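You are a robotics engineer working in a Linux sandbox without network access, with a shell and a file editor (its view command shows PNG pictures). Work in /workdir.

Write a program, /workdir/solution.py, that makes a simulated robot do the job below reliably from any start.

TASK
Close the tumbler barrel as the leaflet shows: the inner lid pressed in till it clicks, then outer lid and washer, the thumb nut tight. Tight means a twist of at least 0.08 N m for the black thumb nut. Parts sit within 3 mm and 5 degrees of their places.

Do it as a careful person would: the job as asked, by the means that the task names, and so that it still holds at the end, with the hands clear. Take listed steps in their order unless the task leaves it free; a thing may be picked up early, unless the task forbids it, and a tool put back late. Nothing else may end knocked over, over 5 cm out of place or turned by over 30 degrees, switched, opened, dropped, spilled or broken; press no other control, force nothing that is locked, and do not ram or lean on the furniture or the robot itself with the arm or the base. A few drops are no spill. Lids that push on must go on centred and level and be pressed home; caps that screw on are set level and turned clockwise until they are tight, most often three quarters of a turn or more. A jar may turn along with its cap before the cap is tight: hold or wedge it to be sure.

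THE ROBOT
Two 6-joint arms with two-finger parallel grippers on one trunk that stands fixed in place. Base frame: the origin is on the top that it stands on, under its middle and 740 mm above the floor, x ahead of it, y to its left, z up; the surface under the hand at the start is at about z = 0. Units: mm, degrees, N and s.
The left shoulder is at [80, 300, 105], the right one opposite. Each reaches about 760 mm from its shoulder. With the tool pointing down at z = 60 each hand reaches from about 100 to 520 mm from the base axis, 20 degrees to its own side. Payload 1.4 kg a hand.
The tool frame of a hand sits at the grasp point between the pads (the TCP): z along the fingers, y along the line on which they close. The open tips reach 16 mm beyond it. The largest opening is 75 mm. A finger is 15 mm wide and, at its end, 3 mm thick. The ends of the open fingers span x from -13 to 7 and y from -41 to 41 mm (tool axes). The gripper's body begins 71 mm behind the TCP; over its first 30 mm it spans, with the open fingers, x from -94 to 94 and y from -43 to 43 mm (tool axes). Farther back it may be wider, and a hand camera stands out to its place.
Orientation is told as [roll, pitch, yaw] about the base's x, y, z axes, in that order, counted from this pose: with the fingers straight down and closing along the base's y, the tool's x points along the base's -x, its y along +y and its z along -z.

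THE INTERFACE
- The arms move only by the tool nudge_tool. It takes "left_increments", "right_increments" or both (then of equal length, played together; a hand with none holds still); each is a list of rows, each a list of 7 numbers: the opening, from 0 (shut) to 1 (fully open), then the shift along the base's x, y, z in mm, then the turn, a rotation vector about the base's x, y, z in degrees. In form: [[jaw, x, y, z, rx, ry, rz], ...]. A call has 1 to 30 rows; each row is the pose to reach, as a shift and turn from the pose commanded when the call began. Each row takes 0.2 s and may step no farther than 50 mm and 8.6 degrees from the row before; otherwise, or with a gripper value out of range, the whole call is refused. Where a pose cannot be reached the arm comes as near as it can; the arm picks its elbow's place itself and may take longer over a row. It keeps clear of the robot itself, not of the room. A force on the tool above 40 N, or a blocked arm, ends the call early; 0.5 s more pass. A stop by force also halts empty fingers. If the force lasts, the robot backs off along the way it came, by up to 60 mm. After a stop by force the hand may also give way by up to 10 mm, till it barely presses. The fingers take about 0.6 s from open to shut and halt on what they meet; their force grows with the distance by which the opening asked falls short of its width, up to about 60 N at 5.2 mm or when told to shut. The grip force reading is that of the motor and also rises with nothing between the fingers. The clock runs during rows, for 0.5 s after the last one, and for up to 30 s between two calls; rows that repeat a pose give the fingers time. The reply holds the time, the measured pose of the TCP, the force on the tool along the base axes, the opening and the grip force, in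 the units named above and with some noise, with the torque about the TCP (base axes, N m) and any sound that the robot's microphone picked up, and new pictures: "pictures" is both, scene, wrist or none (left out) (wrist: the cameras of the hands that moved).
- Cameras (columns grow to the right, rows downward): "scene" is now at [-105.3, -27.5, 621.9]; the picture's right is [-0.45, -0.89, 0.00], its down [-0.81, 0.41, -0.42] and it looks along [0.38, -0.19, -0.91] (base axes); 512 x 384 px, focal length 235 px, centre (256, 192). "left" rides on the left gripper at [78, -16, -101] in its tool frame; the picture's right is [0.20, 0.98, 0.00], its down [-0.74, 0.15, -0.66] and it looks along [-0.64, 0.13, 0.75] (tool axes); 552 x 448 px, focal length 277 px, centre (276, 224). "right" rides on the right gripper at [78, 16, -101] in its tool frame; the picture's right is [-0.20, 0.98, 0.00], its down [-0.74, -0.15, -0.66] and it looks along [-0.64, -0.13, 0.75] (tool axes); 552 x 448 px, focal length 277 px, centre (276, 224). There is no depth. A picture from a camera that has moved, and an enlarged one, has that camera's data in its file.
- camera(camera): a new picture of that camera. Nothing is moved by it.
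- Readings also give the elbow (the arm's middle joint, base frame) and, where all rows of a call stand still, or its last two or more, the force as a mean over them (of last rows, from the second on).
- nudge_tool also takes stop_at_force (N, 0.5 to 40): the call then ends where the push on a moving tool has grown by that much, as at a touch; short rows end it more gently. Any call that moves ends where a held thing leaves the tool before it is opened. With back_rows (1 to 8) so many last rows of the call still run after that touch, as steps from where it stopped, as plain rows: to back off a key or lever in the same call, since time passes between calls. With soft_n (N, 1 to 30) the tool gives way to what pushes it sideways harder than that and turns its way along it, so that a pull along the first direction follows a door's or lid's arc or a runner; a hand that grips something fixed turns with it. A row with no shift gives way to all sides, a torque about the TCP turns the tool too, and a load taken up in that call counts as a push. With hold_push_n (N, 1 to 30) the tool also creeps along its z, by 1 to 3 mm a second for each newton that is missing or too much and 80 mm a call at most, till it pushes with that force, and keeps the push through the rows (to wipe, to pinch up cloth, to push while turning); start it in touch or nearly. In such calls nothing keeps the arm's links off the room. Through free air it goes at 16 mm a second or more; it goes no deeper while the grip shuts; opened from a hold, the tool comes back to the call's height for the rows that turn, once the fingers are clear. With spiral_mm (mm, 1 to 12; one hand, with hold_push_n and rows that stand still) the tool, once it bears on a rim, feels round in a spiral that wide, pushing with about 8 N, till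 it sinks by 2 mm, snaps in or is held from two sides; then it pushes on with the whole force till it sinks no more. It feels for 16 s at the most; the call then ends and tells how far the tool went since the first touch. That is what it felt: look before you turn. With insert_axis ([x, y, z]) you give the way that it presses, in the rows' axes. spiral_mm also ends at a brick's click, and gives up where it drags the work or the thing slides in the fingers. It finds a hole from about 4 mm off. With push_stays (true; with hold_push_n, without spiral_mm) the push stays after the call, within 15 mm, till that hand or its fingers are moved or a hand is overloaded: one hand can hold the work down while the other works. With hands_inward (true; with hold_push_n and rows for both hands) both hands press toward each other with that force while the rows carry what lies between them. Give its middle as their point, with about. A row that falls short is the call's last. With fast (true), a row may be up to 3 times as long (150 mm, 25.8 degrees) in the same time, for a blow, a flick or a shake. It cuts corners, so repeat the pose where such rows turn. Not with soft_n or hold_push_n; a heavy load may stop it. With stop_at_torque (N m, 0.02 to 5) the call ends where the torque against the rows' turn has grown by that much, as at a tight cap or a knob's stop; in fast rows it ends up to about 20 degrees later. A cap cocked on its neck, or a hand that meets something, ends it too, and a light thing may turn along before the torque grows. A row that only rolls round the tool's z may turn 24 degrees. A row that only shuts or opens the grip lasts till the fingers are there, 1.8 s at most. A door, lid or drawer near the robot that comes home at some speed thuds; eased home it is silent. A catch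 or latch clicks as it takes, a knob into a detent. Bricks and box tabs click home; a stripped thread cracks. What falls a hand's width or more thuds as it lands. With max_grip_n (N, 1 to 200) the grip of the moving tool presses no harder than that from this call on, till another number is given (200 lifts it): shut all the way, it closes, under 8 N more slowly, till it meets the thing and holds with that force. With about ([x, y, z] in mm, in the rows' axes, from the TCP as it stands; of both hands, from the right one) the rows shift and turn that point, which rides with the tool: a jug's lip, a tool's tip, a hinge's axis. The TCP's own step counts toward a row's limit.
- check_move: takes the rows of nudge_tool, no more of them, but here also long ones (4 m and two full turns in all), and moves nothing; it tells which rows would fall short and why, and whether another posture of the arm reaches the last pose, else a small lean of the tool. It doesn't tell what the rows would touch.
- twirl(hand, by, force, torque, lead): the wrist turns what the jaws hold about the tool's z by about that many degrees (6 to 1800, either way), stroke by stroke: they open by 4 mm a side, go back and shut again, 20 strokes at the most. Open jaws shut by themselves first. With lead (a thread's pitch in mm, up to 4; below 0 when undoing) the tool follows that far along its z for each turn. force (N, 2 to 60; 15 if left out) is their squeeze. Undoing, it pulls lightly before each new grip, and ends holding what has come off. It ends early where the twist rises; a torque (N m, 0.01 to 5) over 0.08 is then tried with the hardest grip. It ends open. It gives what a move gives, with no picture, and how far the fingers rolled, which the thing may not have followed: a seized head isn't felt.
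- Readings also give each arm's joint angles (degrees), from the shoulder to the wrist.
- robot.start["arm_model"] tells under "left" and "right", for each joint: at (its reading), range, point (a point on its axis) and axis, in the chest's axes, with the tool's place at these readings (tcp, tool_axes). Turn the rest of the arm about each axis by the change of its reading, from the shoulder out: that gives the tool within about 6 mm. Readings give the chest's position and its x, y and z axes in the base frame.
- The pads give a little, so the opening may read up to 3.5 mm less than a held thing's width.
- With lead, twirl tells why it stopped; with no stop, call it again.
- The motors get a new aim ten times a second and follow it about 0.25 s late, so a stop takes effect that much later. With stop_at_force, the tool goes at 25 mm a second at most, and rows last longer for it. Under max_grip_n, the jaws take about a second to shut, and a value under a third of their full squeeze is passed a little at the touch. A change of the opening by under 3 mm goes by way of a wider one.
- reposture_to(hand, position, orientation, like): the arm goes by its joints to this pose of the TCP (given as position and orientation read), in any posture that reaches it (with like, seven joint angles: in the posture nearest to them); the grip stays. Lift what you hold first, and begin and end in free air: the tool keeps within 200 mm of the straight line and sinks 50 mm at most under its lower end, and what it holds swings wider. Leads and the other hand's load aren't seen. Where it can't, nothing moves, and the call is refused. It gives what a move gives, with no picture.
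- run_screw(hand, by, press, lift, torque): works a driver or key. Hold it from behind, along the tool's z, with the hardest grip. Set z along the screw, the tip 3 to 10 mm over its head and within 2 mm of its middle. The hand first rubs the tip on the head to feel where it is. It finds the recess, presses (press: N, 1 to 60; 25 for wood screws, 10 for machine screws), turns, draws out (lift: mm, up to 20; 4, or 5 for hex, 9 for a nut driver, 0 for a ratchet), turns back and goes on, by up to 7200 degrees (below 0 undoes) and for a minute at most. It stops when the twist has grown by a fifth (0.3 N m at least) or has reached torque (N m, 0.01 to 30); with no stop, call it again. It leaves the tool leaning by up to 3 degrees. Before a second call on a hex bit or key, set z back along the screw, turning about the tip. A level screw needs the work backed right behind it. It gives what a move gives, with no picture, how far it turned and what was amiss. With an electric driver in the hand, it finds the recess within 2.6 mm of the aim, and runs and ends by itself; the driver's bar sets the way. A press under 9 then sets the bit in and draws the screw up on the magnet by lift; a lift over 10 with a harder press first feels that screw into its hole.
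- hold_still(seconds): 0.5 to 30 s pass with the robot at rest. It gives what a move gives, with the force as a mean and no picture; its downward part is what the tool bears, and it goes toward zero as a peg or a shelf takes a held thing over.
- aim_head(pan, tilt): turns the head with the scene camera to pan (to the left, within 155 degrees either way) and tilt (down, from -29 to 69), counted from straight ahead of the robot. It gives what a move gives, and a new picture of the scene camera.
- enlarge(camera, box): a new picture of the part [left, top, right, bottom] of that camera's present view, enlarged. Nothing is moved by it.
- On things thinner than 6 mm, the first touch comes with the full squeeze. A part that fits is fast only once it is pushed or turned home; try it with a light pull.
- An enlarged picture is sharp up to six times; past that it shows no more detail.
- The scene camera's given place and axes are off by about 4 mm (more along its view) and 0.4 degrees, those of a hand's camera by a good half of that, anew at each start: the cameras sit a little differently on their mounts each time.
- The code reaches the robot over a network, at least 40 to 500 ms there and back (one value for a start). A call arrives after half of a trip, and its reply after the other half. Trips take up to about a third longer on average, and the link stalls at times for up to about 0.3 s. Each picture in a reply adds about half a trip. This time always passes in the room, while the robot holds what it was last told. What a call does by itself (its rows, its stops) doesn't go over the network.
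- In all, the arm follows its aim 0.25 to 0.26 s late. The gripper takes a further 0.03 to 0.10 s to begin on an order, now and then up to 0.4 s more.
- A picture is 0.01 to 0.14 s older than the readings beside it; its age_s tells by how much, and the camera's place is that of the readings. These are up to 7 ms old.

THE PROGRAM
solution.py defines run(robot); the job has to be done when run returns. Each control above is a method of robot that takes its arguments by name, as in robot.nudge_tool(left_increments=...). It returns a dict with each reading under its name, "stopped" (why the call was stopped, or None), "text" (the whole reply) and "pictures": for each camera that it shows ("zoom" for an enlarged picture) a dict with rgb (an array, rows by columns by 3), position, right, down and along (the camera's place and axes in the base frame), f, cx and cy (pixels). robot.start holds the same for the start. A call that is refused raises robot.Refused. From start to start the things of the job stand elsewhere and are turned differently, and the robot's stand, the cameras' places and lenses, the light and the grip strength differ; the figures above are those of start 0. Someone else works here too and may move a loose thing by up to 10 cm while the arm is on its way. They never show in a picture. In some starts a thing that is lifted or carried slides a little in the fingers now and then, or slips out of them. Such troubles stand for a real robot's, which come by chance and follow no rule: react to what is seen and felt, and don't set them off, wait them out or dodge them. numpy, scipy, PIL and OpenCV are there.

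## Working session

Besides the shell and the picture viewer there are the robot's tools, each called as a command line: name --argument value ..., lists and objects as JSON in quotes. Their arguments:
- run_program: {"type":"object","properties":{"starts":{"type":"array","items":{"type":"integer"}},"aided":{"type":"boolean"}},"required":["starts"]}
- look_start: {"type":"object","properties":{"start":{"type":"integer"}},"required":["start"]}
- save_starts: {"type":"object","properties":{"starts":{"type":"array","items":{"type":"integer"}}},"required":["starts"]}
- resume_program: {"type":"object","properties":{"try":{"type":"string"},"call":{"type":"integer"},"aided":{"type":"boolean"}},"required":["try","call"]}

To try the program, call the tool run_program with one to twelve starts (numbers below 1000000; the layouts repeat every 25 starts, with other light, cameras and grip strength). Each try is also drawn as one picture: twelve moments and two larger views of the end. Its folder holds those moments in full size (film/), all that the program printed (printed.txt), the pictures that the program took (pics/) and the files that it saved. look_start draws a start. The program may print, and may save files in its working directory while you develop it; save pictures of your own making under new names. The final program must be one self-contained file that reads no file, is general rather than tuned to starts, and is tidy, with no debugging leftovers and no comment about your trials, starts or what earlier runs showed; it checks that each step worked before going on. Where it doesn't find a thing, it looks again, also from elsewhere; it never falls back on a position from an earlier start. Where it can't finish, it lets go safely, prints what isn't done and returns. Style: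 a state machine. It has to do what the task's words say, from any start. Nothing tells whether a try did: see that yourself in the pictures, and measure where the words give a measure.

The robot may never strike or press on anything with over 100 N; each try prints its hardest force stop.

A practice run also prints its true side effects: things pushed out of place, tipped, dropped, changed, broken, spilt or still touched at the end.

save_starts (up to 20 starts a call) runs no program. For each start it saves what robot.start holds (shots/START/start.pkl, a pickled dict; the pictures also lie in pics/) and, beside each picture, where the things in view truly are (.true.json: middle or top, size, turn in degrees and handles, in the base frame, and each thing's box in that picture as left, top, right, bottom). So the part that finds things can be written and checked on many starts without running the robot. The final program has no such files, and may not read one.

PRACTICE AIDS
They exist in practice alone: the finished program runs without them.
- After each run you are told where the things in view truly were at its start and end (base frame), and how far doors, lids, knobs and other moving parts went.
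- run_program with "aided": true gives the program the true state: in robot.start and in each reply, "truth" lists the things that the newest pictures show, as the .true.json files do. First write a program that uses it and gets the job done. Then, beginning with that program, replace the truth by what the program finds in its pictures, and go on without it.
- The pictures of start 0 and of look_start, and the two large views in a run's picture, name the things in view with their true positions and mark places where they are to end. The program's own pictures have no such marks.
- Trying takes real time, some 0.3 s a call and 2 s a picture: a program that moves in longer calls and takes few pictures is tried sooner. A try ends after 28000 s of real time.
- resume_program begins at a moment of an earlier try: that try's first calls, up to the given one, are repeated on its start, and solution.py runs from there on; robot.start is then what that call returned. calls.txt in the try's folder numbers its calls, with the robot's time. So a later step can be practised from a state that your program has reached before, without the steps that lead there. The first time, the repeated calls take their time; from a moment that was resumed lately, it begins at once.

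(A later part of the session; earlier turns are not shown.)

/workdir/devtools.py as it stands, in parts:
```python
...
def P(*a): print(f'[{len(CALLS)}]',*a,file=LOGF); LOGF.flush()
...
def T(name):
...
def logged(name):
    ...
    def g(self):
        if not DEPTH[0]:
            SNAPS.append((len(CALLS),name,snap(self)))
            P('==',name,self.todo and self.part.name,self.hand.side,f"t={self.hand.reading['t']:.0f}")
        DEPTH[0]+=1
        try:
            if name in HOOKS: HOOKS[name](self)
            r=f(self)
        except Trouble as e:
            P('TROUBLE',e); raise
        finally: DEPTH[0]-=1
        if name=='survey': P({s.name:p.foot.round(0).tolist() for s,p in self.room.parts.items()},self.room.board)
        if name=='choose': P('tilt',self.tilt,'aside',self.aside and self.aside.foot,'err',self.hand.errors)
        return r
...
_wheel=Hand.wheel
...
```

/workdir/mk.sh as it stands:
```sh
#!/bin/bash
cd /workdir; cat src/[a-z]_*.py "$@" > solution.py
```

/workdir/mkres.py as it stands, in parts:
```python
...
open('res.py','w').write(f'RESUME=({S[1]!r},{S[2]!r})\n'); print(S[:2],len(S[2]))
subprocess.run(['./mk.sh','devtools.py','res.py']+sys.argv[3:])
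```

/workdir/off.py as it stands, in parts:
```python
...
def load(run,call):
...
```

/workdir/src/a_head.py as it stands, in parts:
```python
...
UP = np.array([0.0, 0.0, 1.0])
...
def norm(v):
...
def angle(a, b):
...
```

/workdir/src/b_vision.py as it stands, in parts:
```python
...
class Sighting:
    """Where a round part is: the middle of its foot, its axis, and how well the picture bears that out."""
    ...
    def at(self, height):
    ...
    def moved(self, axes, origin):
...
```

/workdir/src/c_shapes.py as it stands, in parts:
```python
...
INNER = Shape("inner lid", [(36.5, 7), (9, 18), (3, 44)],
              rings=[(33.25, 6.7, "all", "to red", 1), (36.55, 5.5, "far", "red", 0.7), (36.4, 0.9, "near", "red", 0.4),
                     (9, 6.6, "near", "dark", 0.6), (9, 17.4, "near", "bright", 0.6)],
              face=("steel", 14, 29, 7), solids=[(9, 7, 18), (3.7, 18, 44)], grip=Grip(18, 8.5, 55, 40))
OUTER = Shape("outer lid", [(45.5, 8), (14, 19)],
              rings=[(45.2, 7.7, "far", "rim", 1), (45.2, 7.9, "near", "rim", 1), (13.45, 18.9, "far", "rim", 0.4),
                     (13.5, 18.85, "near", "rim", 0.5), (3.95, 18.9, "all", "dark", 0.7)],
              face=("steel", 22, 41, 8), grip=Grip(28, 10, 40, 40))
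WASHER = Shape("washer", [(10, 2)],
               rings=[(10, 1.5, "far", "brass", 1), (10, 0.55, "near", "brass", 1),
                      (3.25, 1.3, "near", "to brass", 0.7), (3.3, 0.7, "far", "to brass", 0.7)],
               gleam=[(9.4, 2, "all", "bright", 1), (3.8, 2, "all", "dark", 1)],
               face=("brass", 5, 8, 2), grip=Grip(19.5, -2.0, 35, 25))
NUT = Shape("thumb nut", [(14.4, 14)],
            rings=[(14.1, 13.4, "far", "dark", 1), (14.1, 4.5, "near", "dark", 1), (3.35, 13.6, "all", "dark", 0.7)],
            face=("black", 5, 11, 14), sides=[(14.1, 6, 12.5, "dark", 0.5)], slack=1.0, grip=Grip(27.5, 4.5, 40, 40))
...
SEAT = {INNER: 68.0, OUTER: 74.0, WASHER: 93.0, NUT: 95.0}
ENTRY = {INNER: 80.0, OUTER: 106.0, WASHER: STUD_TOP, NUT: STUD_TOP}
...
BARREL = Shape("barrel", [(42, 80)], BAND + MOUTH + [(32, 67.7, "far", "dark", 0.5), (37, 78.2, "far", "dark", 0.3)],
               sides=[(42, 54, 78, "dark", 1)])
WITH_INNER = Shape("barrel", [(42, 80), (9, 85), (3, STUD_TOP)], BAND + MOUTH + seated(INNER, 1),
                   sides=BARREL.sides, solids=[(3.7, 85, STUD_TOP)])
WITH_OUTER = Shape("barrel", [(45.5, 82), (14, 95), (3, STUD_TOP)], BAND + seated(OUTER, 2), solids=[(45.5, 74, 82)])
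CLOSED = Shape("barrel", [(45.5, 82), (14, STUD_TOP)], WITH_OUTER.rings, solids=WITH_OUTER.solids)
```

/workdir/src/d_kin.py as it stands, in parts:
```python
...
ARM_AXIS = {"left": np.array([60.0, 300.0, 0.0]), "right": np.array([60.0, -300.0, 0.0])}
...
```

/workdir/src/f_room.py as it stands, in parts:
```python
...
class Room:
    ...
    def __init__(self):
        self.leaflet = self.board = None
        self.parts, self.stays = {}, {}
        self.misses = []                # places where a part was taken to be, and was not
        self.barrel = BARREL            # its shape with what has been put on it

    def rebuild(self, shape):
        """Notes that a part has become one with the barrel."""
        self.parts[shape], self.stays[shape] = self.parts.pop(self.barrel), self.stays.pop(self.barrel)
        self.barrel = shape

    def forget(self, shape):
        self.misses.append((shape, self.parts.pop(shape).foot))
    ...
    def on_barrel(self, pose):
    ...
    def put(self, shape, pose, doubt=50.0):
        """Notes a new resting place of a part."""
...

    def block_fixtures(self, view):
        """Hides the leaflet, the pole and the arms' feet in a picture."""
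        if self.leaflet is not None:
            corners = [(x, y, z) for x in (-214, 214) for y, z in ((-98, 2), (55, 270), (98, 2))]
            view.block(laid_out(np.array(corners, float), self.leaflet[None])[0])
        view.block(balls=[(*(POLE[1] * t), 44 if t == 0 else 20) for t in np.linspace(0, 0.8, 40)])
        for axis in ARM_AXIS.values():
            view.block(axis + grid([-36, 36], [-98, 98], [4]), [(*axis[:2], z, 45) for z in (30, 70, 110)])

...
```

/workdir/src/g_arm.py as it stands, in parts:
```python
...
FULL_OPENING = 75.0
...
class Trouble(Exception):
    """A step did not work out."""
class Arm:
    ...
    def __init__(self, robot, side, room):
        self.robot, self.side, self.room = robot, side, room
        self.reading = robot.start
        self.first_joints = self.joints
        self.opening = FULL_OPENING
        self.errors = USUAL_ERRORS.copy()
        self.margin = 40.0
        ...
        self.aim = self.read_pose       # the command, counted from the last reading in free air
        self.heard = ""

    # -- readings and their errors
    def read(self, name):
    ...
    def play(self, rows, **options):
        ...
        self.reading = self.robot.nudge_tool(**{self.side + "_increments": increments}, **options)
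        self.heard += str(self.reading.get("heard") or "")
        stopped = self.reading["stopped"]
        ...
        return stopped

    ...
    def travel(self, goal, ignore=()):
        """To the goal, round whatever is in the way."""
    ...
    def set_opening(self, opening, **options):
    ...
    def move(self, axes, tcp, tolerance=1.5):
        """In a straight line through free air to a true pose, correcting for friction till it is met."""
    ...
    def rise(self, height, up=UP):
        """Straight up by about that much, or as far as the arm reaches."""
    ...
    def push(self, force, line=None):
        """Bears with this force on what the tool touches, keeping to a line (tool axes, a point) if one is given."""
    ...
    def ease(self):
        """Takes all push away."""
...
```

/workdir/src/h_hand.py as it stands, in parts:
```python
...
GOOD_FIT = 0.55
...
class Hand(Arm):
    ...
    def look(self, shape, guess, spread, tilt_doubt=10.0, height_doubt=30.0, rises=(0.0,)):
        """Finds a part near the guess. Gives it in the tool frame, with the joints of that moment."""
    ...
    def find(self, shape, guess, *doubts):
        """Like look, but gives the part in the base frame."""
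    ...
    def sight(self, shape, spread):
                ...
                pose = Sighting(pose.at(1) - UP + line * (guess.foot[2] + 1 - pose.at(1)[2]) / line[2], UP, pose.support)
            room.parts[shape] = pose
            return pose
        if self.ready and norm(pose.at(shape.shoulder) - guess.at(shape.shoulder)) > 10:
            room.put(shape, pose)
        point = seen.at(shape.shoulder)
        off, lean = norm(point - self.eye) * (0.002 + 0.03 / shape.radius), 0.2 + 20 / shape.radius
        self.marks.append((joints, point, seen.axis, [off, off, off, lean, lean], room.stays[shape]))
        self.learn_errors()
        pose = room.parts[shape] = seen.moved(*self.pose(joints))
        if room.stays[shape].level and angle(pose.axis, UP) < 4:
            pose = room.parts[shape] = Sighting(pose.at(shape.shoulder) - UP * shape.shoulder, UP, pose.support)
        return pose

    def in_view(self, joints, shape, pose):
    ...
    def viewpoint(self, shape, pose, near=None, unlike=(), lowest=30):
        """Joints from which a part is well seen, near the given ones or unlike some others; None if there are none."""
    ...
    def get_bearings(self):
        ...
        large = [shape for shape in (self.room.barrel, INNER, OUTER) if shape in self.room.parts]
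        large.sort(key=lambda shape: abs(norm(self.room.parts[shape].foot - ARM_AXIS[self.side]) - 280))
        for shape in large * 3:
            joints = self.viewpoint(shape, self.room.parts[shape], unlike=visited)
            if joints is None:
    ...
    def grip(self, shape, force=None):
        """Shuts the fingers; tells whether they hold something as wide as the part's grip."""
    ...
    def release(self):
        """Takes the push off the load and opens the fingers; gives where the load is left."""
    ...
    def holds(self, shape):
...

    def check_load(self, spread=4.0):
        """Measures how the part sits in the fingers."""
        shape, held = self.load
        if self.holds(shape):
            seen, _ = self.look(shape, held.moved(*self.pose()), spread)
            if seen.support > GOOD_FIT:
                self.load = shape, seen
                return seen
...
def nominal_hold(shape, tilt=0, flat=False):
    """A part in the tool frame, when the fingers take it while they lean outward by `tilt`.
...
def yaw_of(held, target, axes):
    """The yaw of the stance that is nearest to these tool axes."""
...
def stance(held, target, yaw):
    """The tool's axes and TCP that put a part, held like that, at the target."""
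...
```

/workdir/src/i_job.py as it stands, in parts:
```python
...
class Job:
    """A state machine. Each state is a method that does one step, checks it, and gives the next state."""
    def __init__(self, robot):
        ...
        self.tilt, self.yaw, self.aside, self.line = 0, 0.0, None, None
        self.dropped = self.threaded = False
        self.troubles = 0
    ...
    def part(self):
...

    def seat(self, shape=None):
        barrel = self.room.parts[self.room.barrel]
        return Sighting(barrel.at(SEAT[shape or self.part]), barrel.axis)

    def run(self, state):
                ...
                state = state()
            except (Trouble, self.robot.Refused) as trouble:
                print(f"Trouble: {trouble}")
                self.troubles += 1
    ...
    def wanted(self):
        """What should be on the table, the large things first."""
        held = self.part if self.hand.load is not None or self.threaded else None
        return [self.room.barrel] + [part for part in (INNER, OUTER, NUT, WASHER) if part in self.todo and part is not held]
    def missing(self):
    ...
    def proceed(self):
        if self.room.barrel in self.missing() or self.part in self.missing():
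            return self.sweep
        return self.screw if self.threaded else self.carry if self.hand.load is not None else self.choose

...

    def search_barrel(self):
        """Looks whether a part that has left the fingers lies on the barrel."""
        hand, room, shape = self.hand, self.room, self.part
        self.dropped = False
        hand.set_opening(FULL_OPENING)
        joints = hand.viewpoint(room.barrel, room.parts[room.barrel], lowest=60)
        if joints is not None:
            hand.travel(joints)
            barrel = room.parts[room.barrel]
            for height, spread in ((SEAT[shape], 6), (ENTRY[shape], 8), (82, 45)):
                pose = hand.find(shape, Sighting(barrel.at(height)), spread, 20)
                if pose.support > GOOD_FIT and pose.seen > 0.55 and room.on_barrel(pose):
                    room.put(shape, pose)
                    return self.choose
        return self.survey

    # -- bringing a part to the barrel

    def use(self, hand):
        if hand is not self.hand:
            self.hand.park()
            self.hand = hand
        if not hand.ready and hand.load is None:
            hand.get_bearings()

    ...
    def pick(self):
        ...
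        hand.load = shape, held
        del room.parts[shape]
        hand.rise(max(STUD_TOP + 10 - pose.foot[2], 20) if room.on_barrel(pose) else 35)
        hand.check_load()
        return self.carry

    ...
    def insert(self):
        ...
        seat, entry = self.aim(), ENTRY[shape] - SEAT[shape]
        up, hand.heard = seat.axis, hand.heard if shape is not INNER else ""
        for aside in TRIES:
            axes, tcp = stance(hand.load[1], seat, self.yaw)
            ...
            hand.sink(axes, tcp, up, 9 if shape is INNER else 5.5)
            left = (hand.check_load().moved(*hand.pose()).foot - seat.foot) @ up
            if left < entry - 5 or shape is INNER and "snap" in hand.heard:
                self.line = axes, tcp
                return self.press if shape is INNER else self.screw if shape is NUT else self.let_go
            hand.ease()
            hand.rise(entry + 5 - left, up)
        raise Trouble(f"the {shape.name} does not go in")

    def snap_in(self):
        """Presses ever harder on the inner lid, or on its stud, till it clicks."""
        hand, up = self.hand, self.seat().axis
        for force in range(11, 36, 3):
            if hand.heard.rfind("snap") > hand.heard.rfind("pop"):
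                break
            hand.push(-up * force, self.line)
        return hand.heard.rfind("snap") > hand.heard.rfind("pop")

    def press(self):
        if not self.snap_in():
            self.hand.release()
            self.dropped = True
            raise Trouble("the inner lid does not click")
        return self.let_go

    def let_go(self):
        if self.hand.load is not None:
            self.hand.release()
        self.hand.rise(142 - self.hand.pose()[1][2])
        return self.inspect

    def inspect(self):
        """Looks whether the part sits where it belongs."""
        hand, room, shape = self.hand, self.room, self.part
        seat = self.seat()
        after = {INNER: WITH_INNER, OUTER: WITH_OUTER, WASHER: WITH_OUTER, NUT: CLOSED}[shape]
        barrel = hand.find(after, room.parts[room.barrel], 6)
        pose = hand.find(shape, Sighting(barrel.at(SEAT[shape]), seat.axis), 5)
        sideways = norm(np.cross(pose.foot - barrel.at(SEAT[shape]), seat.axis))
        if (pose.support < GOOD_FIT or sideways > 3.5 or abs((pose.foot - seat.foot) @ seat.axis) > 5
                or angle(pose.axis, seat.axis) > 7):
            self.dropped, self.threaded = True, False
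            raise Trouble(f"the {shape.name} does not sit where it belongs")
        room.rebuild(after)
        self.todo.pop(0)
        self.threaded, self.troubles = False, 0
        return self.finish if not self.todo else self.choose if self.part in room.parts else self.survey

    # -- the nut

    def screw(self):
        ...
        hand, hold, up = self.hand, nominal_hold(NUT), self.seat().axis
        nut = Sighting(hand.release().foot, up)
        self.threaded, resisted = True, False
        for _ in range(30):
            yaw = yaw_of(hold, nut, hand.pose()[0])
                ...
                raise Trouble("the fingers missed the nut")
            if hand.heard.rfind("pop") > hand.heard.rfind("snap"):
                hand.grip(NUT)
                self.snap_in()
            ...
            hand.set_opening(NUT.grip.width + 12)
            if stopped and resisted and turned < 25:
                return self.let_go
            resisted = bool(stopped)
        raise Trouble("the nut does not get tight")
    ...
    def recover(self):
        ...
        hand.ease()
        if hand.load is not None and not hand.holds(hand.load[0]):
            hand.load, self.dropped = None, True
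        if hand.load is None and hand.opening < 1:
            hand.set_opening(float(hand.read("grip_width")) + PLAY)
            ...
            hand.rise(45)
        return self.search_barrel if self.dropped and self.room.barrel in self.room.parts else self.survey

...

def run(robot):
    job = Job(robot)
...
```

```bash
cd /workdir; python3 - <<'EOF'
def sub(f,a,b,n=1):
    s=open(f).read(); assert s.count(a)>=1,(f,a); open(f,'w').write(s.replace(a,b) if n==0 else s.replace(a,b,n))
J='src/i_job.py'; H='src/h_hand.py'; A='src/g_arm.py'; R='src/f_room.py'
# sounds are kept by the room
sub(A,'''        self.heard = ""
''','')
sub(A,'self.heard += str(','self.room.heard += str(')
sub(R,'''        self.barrel = BARREL            # its shape with what has been put on it
''','''        self.barrel = BARREL            # its shape with what has been put on it
        self.heard = ""

    @property
    def clicked(self):
        """Whether the inner lid has been heard to click in, and not to pop out again."""
        return self.heard.rfind("snap") > self.heard.rfind("pop")
''')
sub(J,"self.dropped = self.threaded = False","self.astray = self.tight = False")
sub(J,'''            except (Trouble, self.robot.Refused) as trouble:
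''','''            except Exception as trouble:            # whatever it is, the arms must be brought to a safe end
''')
sub(J,"held = self.part if self.hand.load is not None or self.threaded else None","held = self.part if self.hand.load is not None else None")
sub(J,"        return self.screw if self.threaded else self.carry if self.hand.load is not None else self.choose",
"        return self.carry if self.hand.load is not None else self.search_barrel if self.astray else self.choose")
sub(J,'''        if self.room.barrel in self.missing() or self.part in self.missing():
            return self.sweep
''','''        if self.room.barrel in self.missing() or self.part in self.missing() and not self.astray:
            return self.sweep
''')
s=open(J).read()
a=s.index("    def search_barrel(self):"); b=s.index("    # -- bringing a part to the barrel")
s=s[:a]+'''    def search_barrel(self):
        """Looks whether a part that has left the fingers lies on the barrel."""
        hand, room, shape = self.hand, self.room, self.part
        hand.set_opening(FULL_OPENING)
        barrel = room.parts[room.barrel]
        joints = hand.viewpoint(room.barrel, barrel, unlike=[hand.joints], lowest=60)
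        if joints is not None:
            hand.travel(joints)
            barrel = hand.find(AFTER[shape], barrel, 15)
            barrel = max(barrel, hand.find(room.barrel, barrel, 15), key=lambda pose: pose.support)
            if barrel.support < 0.45:
                del room.parts[room.barrel]
                raise Trouble("the barrel is not where it was")
            room.parts[room.barrel] = Sighting(barrel.at(80) - UP * 80)
            for height, spread in ((SEAT[shape], 6), (ENTRY[shape], 8), (82, 45)):
                pose = hand.find(shape, Sighting(barrel.at(height)), spread, 20)
                if pose.support > GOOD_FIT and pose.seen > 0.55 and room.on_barrel(pose):
                    room.put(shape, pose)
                    self.astray = False
                    return self.next_part if self.sits(pose) else self.choose
        self.astray = False
        return self.choose if shape in room.parts else self.survey

'''+s[b:]
s=s.replace('''        del room.parts[shape]
        hand.rise(max(''','''        del room.parts[shape]
        if shape is NUT and self.is_in(pose):
            return self.screw
        hand.rise(max(''')
s=s.replace('''        up, hand.heard = seat.axis, hand.heard if shape is not INNER else ""
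''','''        up = seat.axis
''')
s=s.replace('''            left = (hand.check_load().moved(*hand.pose()).foot - seat.foot) @ up
            if left < entry - 5 or shape is INNER and "snap" in hand.heard:
                self.line = axes, tcp
                return self.press if shape is INNER else self.screw if shape is NUT else self.let_go
''','''            self.line = axes, tcp
            if shape is INNER and self.room.clicked:
                return self.let_go
            left = (hand.check_load().moved(*hand.pose()).foot - seat.foot) @ up
            if left < entry - 5:
                return self.press if shape is INNER else self.screw if shape is NUT else self.let_go
''')
a=s.index("    def snap_in(self):"); b=s.index("    # -- the nut")
s=s[:a]+'''    def snap_in(self):
        """Presses ever harder on the inner lid, or on its stud, till it clicks."""
        for force in range(11, 36, 3):
            if not self.room.clicked:
                self.hand.push(-self.seat().axis * force, self.line)
        if not self.room.clicked:
            raise Trouble("the inner lid does not click")

    def press(self):
        self.snap_in()
        return self.let_go

    def let_go(self):
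        self.astray = True
        if self.hand.load is not None:
            self.hand.release()
        self.hand.rise(142 - self.hand.pose()[1][2])
        return self.inspect

    def is_in(self, pose):
        """Whether the part is in the barrel's mouth or over the stud."""
        seat = self.seat()
        off = pose.foot - seat.foot
        return norm(np.cross(off, seat.axis)) < 3.5 and off @ seat.axis < ENTRY[self.part] - SEAT[self.part] - 5

    def sits(self, pose):
        """Whether the part is where it belongs, and as fast as it should be."""
        seat = self.seat()
        return (pose.support > GOOD_FIT and self.is_in(pose) and abs((pose.foot - seat.foot) @ seat.axis) < 3
                and angle(pose.axis, seat.axis) < (12 if self.part is WASHER else 4)
                and {INNER: self.room.clicked, NUT: self.room.clicked and self.tight}.get(self.part, True))

    def inspect(self):
        hand, room, shape = self.hand, self.room, self.part
        barrel = hand.find(AFTER[shape], room.parts[room.barrel], 6)
        if barrel.support > GOOD_FIT:
            room.parts[room.barrel] = Sighting(barrel.at(80) - UP * 80)
        if not self.sits(hand.find(shape, self.seat(), 5)):
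            raise Trouble(f"the {shape.name} does not sit where it belongs")
        return self.next_part

    def next_part(self):
        self.room.parts.pop(self.part, None)
        self.room.rebuild(AFTER[self.todo.pop(0)])
        self.astray, self.troubles = False, 0
        return self.finish if not self.todo else self.choose if self.part in self.room.parts else self.survey

'''+s[b:]
s=s.replace('''        nut = Sighting(hand.release().foot, up)
        self.threaded, resisted = True, False
''','''        self.astray, self.tight, resisted = True, False, False
        nut = Sighting(hand.release().foot, up)
''')
s=s.replace('''            if hand.heard.rfind("pop") > hand.heard.rfind("snap"):
''','''            if not self.room.clicked:
''')
s=s.replace('''            if stopped and resisted and turned < 25:
                return self.let_go
''','''            if stopped and resisted and turned < 25 and self.room.clicked:
                self.tight = True
                return self.let_go
''')
s=s.replace('''        if hand.load is not None and not hand.holds(hand.load[0]):
            hand.load, self.dropped = None, True
''','''        if hand.load is not None and (not hand.holds(self.part) or self.part is INNER and self.room.clicked):
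            hand.load, self.astray = None, True
''')
s=s.replace("        return self.search_barrel if self.dropped and self.room.barrel in self.room.parts else self.survey",
"        return self.search_barrel if self.astray and self.room.barrel in self.room.parts else self.survey")
s=s.replace('''    def seat(self, shape=None):
        barrel = self.room.parts[self.room.barrel]
        return Sighting(barrel.at(SEAT[shape or self.part]), barrel.axis)''','''    def seat(self):
        barrel = self.room.parts[self.room.barrel]
        return Sighting(barrel.at(SEAT[self.part]), barrel.axis)''')
s=s.replace('''        self.astray = self.tight = False
''','''        self.astray = False             # the part has left the hand, and may be on the barrel
        self.tight = False
''')
open(J,'w').write(s)
open('src/c_shapes.py','a').write('''AFTER = {INNER: WITH_INNER, OUTER: WITH_OUTER, WASHER: WITH_OUTER, NUT: CLOSED}      # the barrel with each part on
''')
sub(H,'''    def check_load(self, spread=4.0):
        """Measures how the part sits in the fingers."""
        shape, held = self.load
        if self.holds(shape):
            seen, _ = self.look(shape, held.moved(*self.pose()), spread)
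            if seen.support > GOOD_FIT:
''','''    def check_load(self):
        """Measures how the part sits in the fingers."""
        shape, held = self.load
        for spread, lean in ((4, 10), (12, 20)) if self.holds(shape) else ():
            seen, _ = self.look(shape, held.moved(*self.pose()), spread, lean)
            if seen.support > GOOD_FIT:
''')
sub(H,'''            room.parts[shape] = pose
            return pose
        if self.ready and norm''','''            room.parts[shape] = pose
            if self.ready:
                return pose
        if self.ready and norm''')
sub(H,'''0.2 + 20 / shape.radius
''','''0.2 + 20 / shape.radius
        if shape is WASHER:
            off, lean = 3 * off, 15.0
''')
sub(H,'''        large.sort(key=lambda shape: abs(norm(self.room.parts[shape].foot - ARM_AXIS[self.side]) - 280))
        for shape in large * 3:
''','''        large.sort(key=lambda shape: abs(norm(self.room.parts[shape].foot - ARM_AXIS[self.side]) - 280))
        for shape in large * 3 + [shape for shape in (NUT, WASHER) if shape in self.room.parts] * 3:
''')
EOF
grep -n "threaded\|dropped\|hand.heard" src/*.py
```

```text
(no output)
```

```bash
cd /workdir; python3 - <<'EOF'
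def sub(f,a,b,n=1):
    s=open(f).read(); assert s.count(a)>=1,(f,a); open(f,'w').write(s.replace(a,b) if n==0 else s.replace(a,b,n))
J='src/i_job.py'; H='src/h_hand.py'; A='src/g_arm.py'; R='src/f_room.py'
sub(R,'''    def block_fixtures(self, view):''','''    def update(self, shape, pose):
        """Notes a better measure of a part that has not been moved far."""
        if self.stays[shape].level and angle(pose.axis, UP) < 4:
            pose = Sighting(pose.at(shape.shoulder) - UP * shape.shoulder, UP, pose.support)
        self.parts[shape] = pose
        return pose

    def block_fixtures(self, view):''')
sub(H,'''        pose = room.parts[shape] = seen.moved(*self.pose(joints))
        if room.stays[shape].level and angle(pose.axis, UP) < 4:
            pose = room.parts[shape] = Sighting(pose.at(shape.shoulder) - UP * shape.shoulder, UP, pose.support)
        return pose
''','''        return room.update(shape, seen.moved(*self.pose(joints)))
''')
sub(J,"room.parts[room.barrel] = Sighting(barrel.at(80) - UP * 80)","room.update(room.barrel, barrel)",0)
sub('devtools.py','''        except Trouble as e:
            P('TROUBLE',e); raise
''','''        except Trouble as e:
            P('TROUBLE',e); raise
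        except Exception: P(traceback.format_exc()[-900:]); raise
''')
sub('devtools.py','''def run(robot):''','''_sits=Job.sits
def sits(s,p):
    r=_sits(s,p); P('SITS',s.part.name,r,p.foot-s.seat().foot,f'tilt {angle(p.axis,s.seat().axis):.1f} sup {p.support:.2f}'); return r
Job.sits=sits
def run(robot):''')
EOF
cat > exp.py <<'EOF'
def probe(job):
    if job.part is not NUT or not 100<T('tumbler barrel')[0][0]<140: return
    hand,hold,up=job.hand,nominal_hold(NUT),UP
    nut=hand.find(NUT,job.seat(),4); nut=Sighting(nut.foot); yaw=yaw_of(hold,nut,hand.pose()[0])
    line=stance(hold,nut,yaw); hand.move(*line,0.6); hand.grip(NUT,40); hand.push(-up*10,line)
    for st in [1]*10+[5]*6+[-5]*4+[-1.5]*24:
        _wheel(hand,hold,nut,yaw,yaw+st,8.0,10); yaw+=st
        r=hand.robot.hold_still(seconds=0.5); hand.reading=r
        P('PROBE',f"{yaw:.0f} {yaw_of(hold,nut,hand.pose()[0]):.1f}",hand.read('ft_torque')[2],hand.read('grip_width'),'n',T('black thumb nut')[1],'i',T('inner lid')[1],'b',T('tumbler barrel')[1])
    hand.ease(); hand.set_opening(NUT.grip.width+12)
HOOKS['let_go']=probe
EOF
./mk.sh devtools.py exp.py; python3 -c "import solution"
```

```text
(no output)
```

run_program --starts '[40,41,42,44,45,47,48,51,54,55,56,60]' --aided true

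```text
start 40: the program ran to its end; ended at 630 s after 377 calls; force stops 0; side effects: none; picture: runs/015_start40/film.png
truly, at the start (base frame, mm): tumbler barrel middle [90.0, -127.0, 40.0], turned 68.0 degrees; outer lid middle [346.0, -302.0, 19.0], turned 73.0 degrees; brass washer middle [229.0, -263.0, 18.0], turned 127.0 degrees; inner lid middle [253.0, -178.0, 31.0], turned 24.0 degrees; black thumb nut middle [389.0, -455.0, 7.0], turned -126.0 degrees; lid board middle [303.0, -270.0, 9.0], turned -53.0 degrees; tumbler barrel leaflet middle [372.0, -14.0, 133.0], turned -46.0 degrees; purple display cloth middle [769.0, -435.0, 16.0], its own corners [[742.0, -444.0, 1.0], [823.0, -519.0, 1.0], [773.0, -512.0, 3.0], [800.0, -359.0, 1.0]], 31% lying open; yellow dusting cloth middle [654.0, -635.0, 21.0], its own corners [[682.0, -577.0, 1.0], [717.0, -674.0, 1.0], [644.0, -680.0, 1.0], [579.0, -561.0, 1.0]], 22% lying open
truly, at the end (base frame, mm): tumbler barrel middle [90.0, -129.0, 40.0], turned 66.0 degrees; outer lid middle [90.0, -130.0, 84.0], turned 148.0 degrees; inner lid middle [90.0, -129.0, 90.0], turned 69.0 degrees; black thumb nut middle [90.0, -129.0, 102.0], turned -41.0 degrees; lid board middle [303.0, -270.0, 9.0], turned -53.0 degrees; tumbler barrel leaflet middle [372.0, -14.0, 133.0], turned -46.0 degrees
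Trouble: the outer lid is not where it was
Trouble: the right arm was stopped: stopped in row 4 (right hand): the held thing left the tool; the commanded pose is now the measured one
The barrel is closed.

start 41: the program ran to its end; ended at 559 s after 290 calls; force stops 0; side effects: barrel cover is still touched; picture: runs/015_start41/film.png
truly, at the start (base frame, mm): tumbler barrel middle [214.0, 184.0, 40.0], turned 67.0 degrees; outer lid middle [209.0, -234.0, 15.0], turned 97.0 degrees; brass washer middle [132.0, -49.0, 18.0], turned 92.0 degrees; inner lid middle [71.0, 116.0, 22.0], turned 41.0 degrees; black thumb nut middle [278.0, 59.0, 7.0], turned 1.0 degrees; purple display cloth middle [386.0, -501.0, 16.0], its own corners [[361.0, -488.0, 1.0], [365.0, -599.0, 1.0], [334.0, -558.0, 3.0], [462.0, -469.0, 1.0]], 31% lying open; tumbler barrel leaflet middle [419.0, 59.0, 133.0], turned -87.0 degrees; lid board middle [188.0, -97.0, 9.0], turned -88.0 degrees; yellow dusting cloth middle [163.0, -562.0, 21.0], its own corners [[224.0, -541.0, 1.0], [181.0, -633.0, 1.0], [125.0, -586.0, 1.0], [163.0, -456.0, 1.0]], 22% lying open
truly, at the end (base frame, mm): tumbler barrel middle [214.0, 184.0, 40.0], turned 67.0 degrees; outer lid middle [235.0, 52.0, 132.0], turned 147.0 degrees; brass washer middle [132.0, -49.0, 18.0], turned 92.0 degrees; inner lid middle [214.0, 184.0, 90.0], turned 77.0 degrees; tumbler barrel leaflet middle [426.0, 53.0, 133.0], turned -85.0 degrees; lid board middle [188.0, -97.0, 9.0], turned -88.0 degrees
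Trouble: the right hand's camera does not find the parts
Trouble: the right hand's camera does not find the parts
Trouble: the right hand's camera does not find the parts
Trouble: the outer lid is not where it was
Trouble: the outer lid is not where it was
Trouble: the barrel is not where it was
Trouble: the barrel is not where it was
Trouble: the barrel is not where it was
Trouble: <<run_path>.Shape object at 0x7f17f1fd2360>
Trouble: <<run_path>.Shape object at 0x7f17f1fd2360>
Trouble: <<run_path>.Shape object at 0x7f17f1fd2360>
Not done: the outer lid put on, the washer put on, the thumb nut tightened

start 42: the program did not end by itself; ended at 161 s after 99 calls; force stops 0; side effects: none; picture: runs/015_start42/film.png
truly, at the start (base frame, mm): tumbler barrel middle [179.0, 223.0, 40.0], turned -180.0 degrees; outer lid middle [153.0, -125.0, 19.0], turned -134.0 degrees; inner lid middle [271.0, 17.0, 30.0], turned 178.0 degrees; black thumb nut middle [289.0, -56.0, 7.0], turned -152.0 degrees; purple display cloth middle [386.0, -501.0, 16.0], its own corners [[361.0, -488.0, 1.0], [365.0, -599.0, 1.0], [334.0, -558.0, 3.0], [462.0, -469.0, 1.0]], 31% lying open; tumbler barrel leaflet middle [443.0, 93.0, 133.0], turned -83.0 degrees; lid board middle [164.0, -70.0, 9.0], turned -90.0 degrees; yellow dusting cloth middle [163.0, -562.0, 21.0], its own corners [[224.0, -541.0, 1.0], [181.0, -633.0, 1.0], [125.0, -586.0, 1.0], [163.0, -456.0, 1.0]], 22% lying open
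truly, at the end (base frame, mm): tumbler barrel middle [179.0, 223.0, 40.0], turned -180.0 degrees; outer lid middle [153.0, -125.0, 19.0], turned -134.0 degrees; brass washer middle [109.0, -20.0, 18.0], turned 90.0 degrees; inner lid middle [179.0, 223.0, 90.0], turned -148.0 degrees; black thumb nut middle [328.0, -101.0, 7.0], turned -151.0 degrees; purple display cloth middle [386.0, -501.0, 16.0], its own corners [[361.0, -488.0, 1.0], [365.0, -599.0, 1.0], [334.0, -558.0, 3.0], [462.0, -469.0, 1.0]], 31% lying open; yellow dusting cloth middle [163.0, -562.0, 21.0], its own corners [[224.0, -541.0, 1.0], [181.0, -633.0, 1.0], [125.0, -586.0, 1.0], [163.0, -456.0, 1.0]], 22% lying open; tumbler barrel leaflet middle [443.0, 93.0, 133.0], turned -83.0 degrees; lid board middle [164.0, -70.0, 9.0], turned -90.0 degrees
Trouble: the outer lid cannot be brought to the barrel
Trouble: the outer lid cannot be brought to the barrel

start 44: the program ran to its end; ended at 755 s after 517 calls; force stops 0; side effects: none; picture: runs/015_start44/film.png
truly, at the start (base frame, mm): tumbler barrel middle [280.0, -95.0, 40.0], turned -170.0 degrees; outer lid middle [599.0, -127.0, 19.0], turned 94.0 degrees; brass washer middle [448.0, -210.0, 18.0], turned -172.0 degrees; inner lid middle [487.0, -119.0, 31.0], turned 22.0 degrees; black thumb nut middle [217.0, -192.0, 7.0], turned -110.0 degrees; tumbler barrel leaflet middle [339.0, 135.0, 133.0], turned 12.0 degrees; lid board middle [490.0, -149.0, 9.0], turned 8.0 degrees
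truly, at the end (base frame, mm): tumbler barrel middle [280.0, -95.0, 40.0], turned -171.0 degrees; outer lid middle [280.0, -95.0, 84.0], turned 113.0 degrees; brass washer middle [280.0, -96.0, 94.0], turned 134.0 degrees; inner lid middle [280.0, -95.0, 90.0], turned 158.0 degrees; black thumb nut middle [280.0, -95.0, 102.0], turned -20.0 degrees; tumbler barrel leaflet middle [339.0, 135.0, 133.0], turned 12.0 degrees; lid board middle [490.0, -149.0, 9.0], turned 8.0 degrees
Trouble: the thumb nut does not go in
The barrel is closed.

start 45: the program ran to its end; ended at 1122 s after 754 calls; force stops 0; side effects: none; picture: runs/015_start45/film.png
truly, at the start (base frame, mm): tumbler barrel middle [194.0, 238.0, 40.0], turned 19.0 degrees; outer lid middle [185.0, -139.0, 19.0], turned 169.0 degrees; brass washer middle [122.0, -33.0, 18.0], turned 95.0 degrees; inner lid middle [216.0, 29.0, 31.0], turned 39.0 degrees; black thumb nut middle [71.0, 89.0, 7.0], turned -74.0 degrees; purple display cloth middle [386.0, -501.0, 16.0], its own corners [[361.0, -488.0, 1.0], [365.0, -599.0, 1.0], [334.0, -558.0, 3.0], [462.0, -469.0, 1.0]], 31% lying open; tumbler barrel leaflet middle [444.0, 85.0, 133.0], turned -91.0 degrees; lid board middle [181.0, -79.0, 9.0], turned -85.0 degrees; yellow dusting cloth middle [163.0, -562.0, 21.0], its own corners [[224.0, -541.0, 1.0], [181.0, -633.0, 1.0], [125.0, -586.0, 1.0], [163.0, -456.0, 1.0]], 22% lying open
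truly, at the end (base frame, mm): tumbler barrel middle [194.0, 238.0, 40.0], turned 19.0 degrees; outer lid middle [189.0, 240.0, 106.0], turned -2.0 degrees; brass washer middle [122.0, -33.0, 18.0], turned 95.0 degrees; black thumb nut middle [71.0, 89.0, 7.0], turned -74.0 degrees; purple display cloth middle [386.0, -501.0, 16.0], its own corners [[361.0, -488.0, 1.0], [365.0, -599.0, 1.0], [334.0, -558.0, 3.0], [462.0, -469.0, 1.0]], 31% lying open; tumbler barrel leaflet middle [444.0, 85.0, 133.0], turned -91.0 degrees; yellow dusting cloth middle [163.0, -562.0, 21.0], its own corners [[224.0, -541.0, 1.0], [181.0, -633.0, 1.0], [125.0, -586.0, 1.0], [163.0, -456.0, 1.0]], 22% lying open; lid board middle [181.0, -79.0, 9.0], turned -85.0 degrees
Trouble: the outer lid does not sit where it belongs
Trouble: the barrel is not where it was
Trouble: the right arm fell short
Trouble: the outer lid is nowhere to be seen
Trouble: the outer lid is nowhere to be seen
Trouble: the outer lid is nowhere to be seen
Trouble: the outer lid is nowhere to be seen
Trouble: the outer lid is nowhere to be seen
Not done: the outer lid put on, the washer put on, the thumb nut tightened

start 47: the program ran to its end; ended at 456 s after 350 calls; force stops 0; side effects: none; picture: runs/015_start47/film.png
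truly, at the start (base frame, mm): tumbler barrel middle [179.0, -205.0, 40.0], turned -130.0 degrees; outer lid middle [601.0, -117.0, 19.0], turned -157.0 degrees; brass washer middle [428.0, -204.0, 18.0], turned 173.0 degrees; inner lid middle [316.0, -158.0, 22.0], turned -80.0 degrees; black thumb nut middle [555.0, -272.0, 11.0], turned -139.0 degrees; lid board middle [484.0, -155.0, 9.0], turned -7.0 degrees; tumbler barrel leaflet middle [313.0, 115.0, 133.0], turned -2.0 degrees
truly, at the end (base frame, mm): tumbler barrel middle [179.0, -205.0, 40.0], turned -130.0 degrees; outer lid middle [346.0, -165.0, 10.0], turned 16.0 degrees; brass washer middle [428.0, -204.0, 18.0], turned 173.0 degrees; inner lid middle [179.0, -205.0, 90.0], turned -69.0 degrees; black thumb nut middle [555.0, -272.0, 11.0], turned -139.0 degrees; tumbler barrel leaflet middle [313.0, 115.0, 133.0], turned -2.0 degrees; lid board middle [484.0, -155.0, 9.0], turned -7.0 degrees
Trouble: the outer lid is not in the hand as it should be
Trouble: the right arm was stopped on its way: stopped in row 9 (right hand): the held thing left the tool; the commanded pose is now the measured one
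Trouble: the outer lid is not where it was
Trouble: the left hand's camera does not find the parts
Trouble: the left hand's camera does not find the parts
Trouble: the left hand's camera does not find the parts
Trouble: the outer lid is not where it was
Trouble: the left hand's camera does not find the parts
Not done: the outer lid put on, the washer put on, the thumb nut tightened

start 48: the program ran to its end; ended at 183 s after 94 calls; force stops 0; side effects: none; picture: runs/015_start48/film.png
truly, at the start (base frame, mm): tumbler barrel middle [198.0, 161.0, 40.0], turned -134.0 degrees; outer lid middle [201.0, -186.0, 19.0], turned -177.0 degrees; inner lid middle [204.0, 14.0, 31.0], turned 107.0 degrees; black thumb nut middle [124.0, 37.0, 9.0], turned 130.0 degrees; tumbler barrel leaflet middle [402.0, 94.0, 133.0], turned -94.0 degrees; purple display cloth middle [386.0, -501.0, 16.0], its own corners [[361.0, -488.0, 1.0], [365.0, -599.0, 1.0], [334.0, -558.0, 3.0], [462.0, -469.0, 1.0]], 31% lying open; lid board middle [165.0, -87.0, 9.0], turned -89.0 degrees; yellow dusting cloth middle [163.0, -562.0, 21.0], its own corners [[224.0, -541.0, 1.0], [181.0, -633.0, 1.0], [125.0, -586.0, 1.0], [163.0, -456.0, 1.0]], 22% lying open
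truly, at the end (base frame, mm): tumbler barrel middle [198.0, 161.0, 40.0], turned -134.0 degrees; outer lid middle [201.0, -186.0, 19.0], turned -177.0 degrees; inner lid middle [198.0, 161.0, 90.0], turned 126.0 degrees; black thumb nut middle [124.0, 37.0, 9.0], turned 130.0 degrees; purple display cloth middle [386.0, -501.0, 16.0], its own corners [[361.0, -488.0, 1.0], [365.0, -599.0, 1.0], [334.0, -558.0, 3.0], [462.0, -469.0, 1.0]], 31% lying open; tumbler barrel leaflet middle [402.0, 94.0, 133.0], turned -94.0 degrees; yellow dusting cloth middle [163.0, -562.0, 21.0], its own corners [[224.0, -541.0, 1.0], [181.0, -633.0, 1.0], [125.0, -586.0, 1.0], [163.0, -456.0, 1.0]], 22% lying open; lid board middle [165.0, -87.0, 9.0], turned -89.0 degrees
Trouble: there is no place to set the outer lid down
Trouble: there is no place to set the outer lid down
Trouble: there is no place to set the outer lid down
Trouble: there is no place to set the outer lid down
Trouble: there is no place to set the outer lid down
Trouble: there is no place to set the outer lid down
Trouble: there is no place to set the outer lid down
Trouble: there is no place to set the outer lid down
Not done: the outer lid put on, the washer put on, the thumb nut tightened

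start 51: the program ran to its end; ended at 168 s after 97 calls; force stops 0; side effects: none; picture: runs/015_start51/film.png
truly, at the start (base frame, mm): tumbler barrel middle [220.0, 138.0, 40.0], turned -124.0 degrees; outer lid middle [232.0, -212.0, 17.0], turned -116.0 degrees; brass washer middle [114.0, -48.0, 18.0], turned 95.0 degrees; inner lid middle [205.0, 1.0, 31.0], turned 79.0 degrees; black thumb nut middle [63.0, 130.0, 7.0], turned -62.0 degrees; purple display cloth middle [386.0, -551.0, 16.0], its own corners [[361.0, -538.0, 1.0], [365.0, -649.0, 1.0], [334.0, -608.0, 3.0], [462.0, -519.0, 1.0]], 31% lying open; tumbler barrel leaflet middle [440.0, 52.0, 133.0], turned -95.0 degrees; lid board middle [173.0, -93.0, 9.0], turned -85.0 degrees; yellow dusting cloth middle [163.0, -612.0, 21.0], its own corners [[224.0, -591.0, 1.0], [181.0, -683.0, 1.0], [125.0, -636.0, 1.0], [163.0, -506.0, 1.0]], 22% lying open
truly, at the end (base frame, mm): tumbler barrel middle [220.0, 138.0, 40.0], turned -124.0 degrees; outer lid middle [232.0, -212.0, 17.0], turned -116.0 degrees; brass washer middle [114.0, -48.0, 18.0], turned 95.0 degrees; inner lid middle [220.0, 138.0, 90.0], turned 98.0 degrees; black thumb nut middle [63.0, 130.0, 7.0], turned -62.0 degrees; purple display cloth middle [386.0, -551.0, 16.0], its own corners [[361.0, -538.0, 1.0], [365.0, -649.0, 1.0], [334.0, -608.0, 3.0], [462.0, -519.0, 1.0]], 31% lying open; tumbler barrel leaflet middle [440.0, 52.0, 133.0], turned -95.0 degrees; lid board middle [173.0, -93.0, 9.0], turned -85.0 degrees; yellow dusting cloth middle [163.0, -612.0, 21.0], its own corners [[224.0, -591.0, 1.0], [181.0, -683.0, 1.0], [125.0, -636.0, 1.0], [163.0, -506.0, 1.0]], 22% lying open
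Trouble: there is no place to set the outer lid down
Trouble: there is no place to set the outer lid down
Trouble: there is no place to set the outer lid down
Trouble: there is no place to set the outer lid down
Trouble: there is no place to set the outer lid down
Trouble: there is no place to set the outer lid down
Trouble: there is no place to set the outer lid down
Trouble: there is no place to set the outer lid down
Not done: the outer lid put on, the washer put on, the thumb nut tightened

start 54: the program ran to its end; ended at 633 s after 461 calls; force stops 0; side effects: none; picture: runs/015_start54/film.png
truly, at the start (base frame, mm): tumbler barrel middle [175.0, 212.0, 40.0], turned 153.0 degrees; outer lid middle [234.0, -195.0, 19.0], turned -74.0 degrees; inner lid middle [242.0, -51.0, 31.0], turned -43.0 degrees; black thumb nut middle [281.0, 93.0, 7.0], turned -145.0 degrees; purple display cloth middle [386.0, -501.0, 16.0], its own corners [[361.0, -488.0, 1.0], [365.0, -599.0, 1.0], [334.0, -558.0, 3.0], [462.0, -469.0, 1.0]], 31% lying open; tumbler barrel leaflet middle [436.0, 63.0, 133.0], turned -89.0 degrees; lid board middle [179.0, -93.0, 9.0], turned -81.0 degrees; yellow dusting cloth middle [163.0, -562.0, 21.0], its own corners [[224.0, -541.0, 1.0], [181.0, -633.0, 1.0], [125.0, -586.0, 1.0], [163.0, -456.0, 1.0]], 22% lying open
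truly, at the end (base frame, mm): tumbler barrel middle [175.0, 212.0, 40.0], turned 153.0 degrees; outer lid middle [193.0, 76.0, 10.0], turned 12.0 degrees; brass washer middle [117.0, -52.0, 18.0], turned 99.0 degrees; inner lid middle [175.0, 212.0, 90.0], turned 70.0 degrees; black thumb nut middle [281.0, 93.0, 7.0], turned -145.0 degrees; purple display cloth middle [386.0, -501.0, 16.0], its own corners [[361.0, -488.0, 1.0], [365.0, -599.0, 1.0], [334.0, -558.0, 3.0], [462.0, -469.0, 1.0]], 31% lying open; yellow dusting cloth middle [163.0, -562.0, 21.0], its own corners [[224.0, -541.0, 1.0], [181.0, -633.0, 1.0], [125.0, -586.0, 1.0], [163.0, -456.0, 1.0]], 22% lying open; lid board middle [179.0, -93.0, 9.0], turned -81.0 degrees; tumbler barrel leaflet middle [436.0, 63.0, 133.0], turned -89.0 degrees
Trouble: the left arm was stopped on its way: stopped in row 9 (left hand): the held thing left the tool; the commanded pose is now the measured one
Trouble: the outer lid is not where it was
Trouble: the outer lid is not where it was
Trouble: the outer lid is not where it was
Trouble: the outer lid is not where it was
Trouble: the outer lid is nowhere to be seen
Trouble: the outer lid is nowhere to be seen
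Trouble: the outer lid is nowhere to be seen
Not done: the outer lid put on, the washer put on, the thumb nut tightened

start 55: the program ran to its end; ended at 684 s after 419 calls; force stops 0; side effects: none; picture: runs/015_start55/film.png
truly, at the start (base frame, mm): tumbler barrel middle [111.0, -68.0, 40.0], turned 107.0 degrees; outer lid middle [411.0, -350.0, 16.0], turned -63.0 degrees; inner lid middle [224.0, -148.0, 28.0], turned 53.0 degrees; black thumb nut middle [335.0, -160.0, 7.0], turned -123.0 degrees; lid board middle [286.0, -289.0, 9.0], turned -37.0 degrees; tumbler barrel leaflet middle [394.0, 9.0, 133.0], turned -47.0 degrees; purple display cloth middle [769.0, -435.0, 16.0], its own corners [[742.0, -444.0, 1.0], [823.0, -519.0, 1.0], [773.0, -512.0, 3.0], [800.0, -359.0, 1.0]], 31% lying open; yellow dusting cloth middle [654.0, -635.0, 21.0], its own corners [[682.0, -577.0, 1.0], [717.0, -674.0, 1.0], [644.0, -680.0, 1.0], [579.0, -561.0, 1.0]], 22% lying open
truly, at the end (base frame, mm): tumbler barrel middle [109.0, -70.0, 40.0], turned 104.0 degrees; outer lid middle [109.0, -71.0, 84.0], turned 137.0 degrees; inner lid middle [109.0, -70.0, 90.0], turned 70.0 degrees; black thumb nut middle [109.0, -70.0, 102.0], turned -16.0 degrees; lid board middle [286.0, -289.0, 9.0], turned -37.0 degrees; tumbler barrel leaflet middle [394.0, 9.0, 133.0], turned -47.0 degrees
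The barrel is closed.

start 56: the program ran to its end; ended at 763 s after 443 calls; force stops 0; side effects: none; picture: runs/015_start56/film.png
truly, at the start (base frame, mm): tumbler barrel middle [132.0, -68.0, 40.0], turned -169.0 degrees; outer lid middle [358.0, -413.0, 18.0], turned -137.0 degrees; inner lid middle [320.0, -273.0, 31.0], turned 64.0 degrees; black thumb nut middle [434.0, -340.0, 16.0], turned -113.0 degrees; lid board middle [309.0, -303.0, 9.0], turned -53.0 degrees; tumbler barrel leaflet middle [395.0, 17.0, 133.0], turned -41.0 degrees; purple display cloth middle [769.0, -435.0, 16.0], its own corners [[742.0, -444.0, 1.0], [823.0, -519.0, 1.0], [773.0, -512.0, 3.0], [800.0, -359.0, 1.0]], 31% lying open; yellow dusting cloth middle [654.0, -635.0, 21.0], its own corners [[682.0, -577.0, 1.0], [717.0, -674.0, 1.0], [644.0, -680.0, 1.0], [579.0, -561.0, 1.0]], 22% lying open
truly, at the end (base frame, mm): tumbler barrel middle [129.0, -71.0, 40.0], turned -170.0 degrees; outer lid middle [129.0, -72.0, 84.0], turned -36.0 degrees; inner lid middle [129.0, -71.0, 90.0], turned 125.0 degrees; black thumb nut middle [129.0, -71.0, 102.0], turned -51.0 degrees; lid board middle [309.0, -303.0, 9.0], turned -53.0 degrees; tumbler barrel leaflet middle [395.0, 17.0, 133.0], turned -41.0 degrees
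The barrel is closed.

start 60: the program ran to its end; ended at 747 s after 432 calls; force stops 0; side effects: none; picture: runs/015_start60/film.png
truly, at the start (base frame, mm): tumbler barrel middle [107.0, -76.0, 40.0], turned -89.0 degrees; outer lid middle [463.0, -418.0, 15.0], turned -129.0 degrees; inner lid middle [308.0, -236.0, 31.0], turned -67.0 degrees; lid board middle [309.0, -369.0, 9.0], turned -49.0 degrees; tumbler barrel leaflet middle [368.0, -50.0, 133.0], turned -42.0 degrees; purple display cloth middle [769.0, -505.0, 16.0], its own corners [[742.0, -515.0, 1.0], [823.0, -590.0, 1.0], [773.0, -582.0, 3.0], [800.0, -430.0, 1.0]], 31% lying open
truly, at the end (base frame, mm): tumbler barrel middle [107.0, -78.0, 40.0], turned -91.0 degrees; outer lid middle [106.0, -79.0, 84.0], turned 76.0 degrees; inner lid middle [107.0, -78.0, 90.0], turned -12.0 degrees; black thumb nut middle [107.0, -78.0, 102.0], turned 99.0 degrees; lid board middle [309.0, -369.0, 9.0], turned -49.0 degrees; tumbler barrel leaflet middle [368.0, -50.0, 133.0], turned -42.0 degrees
The barrel is closed.
```

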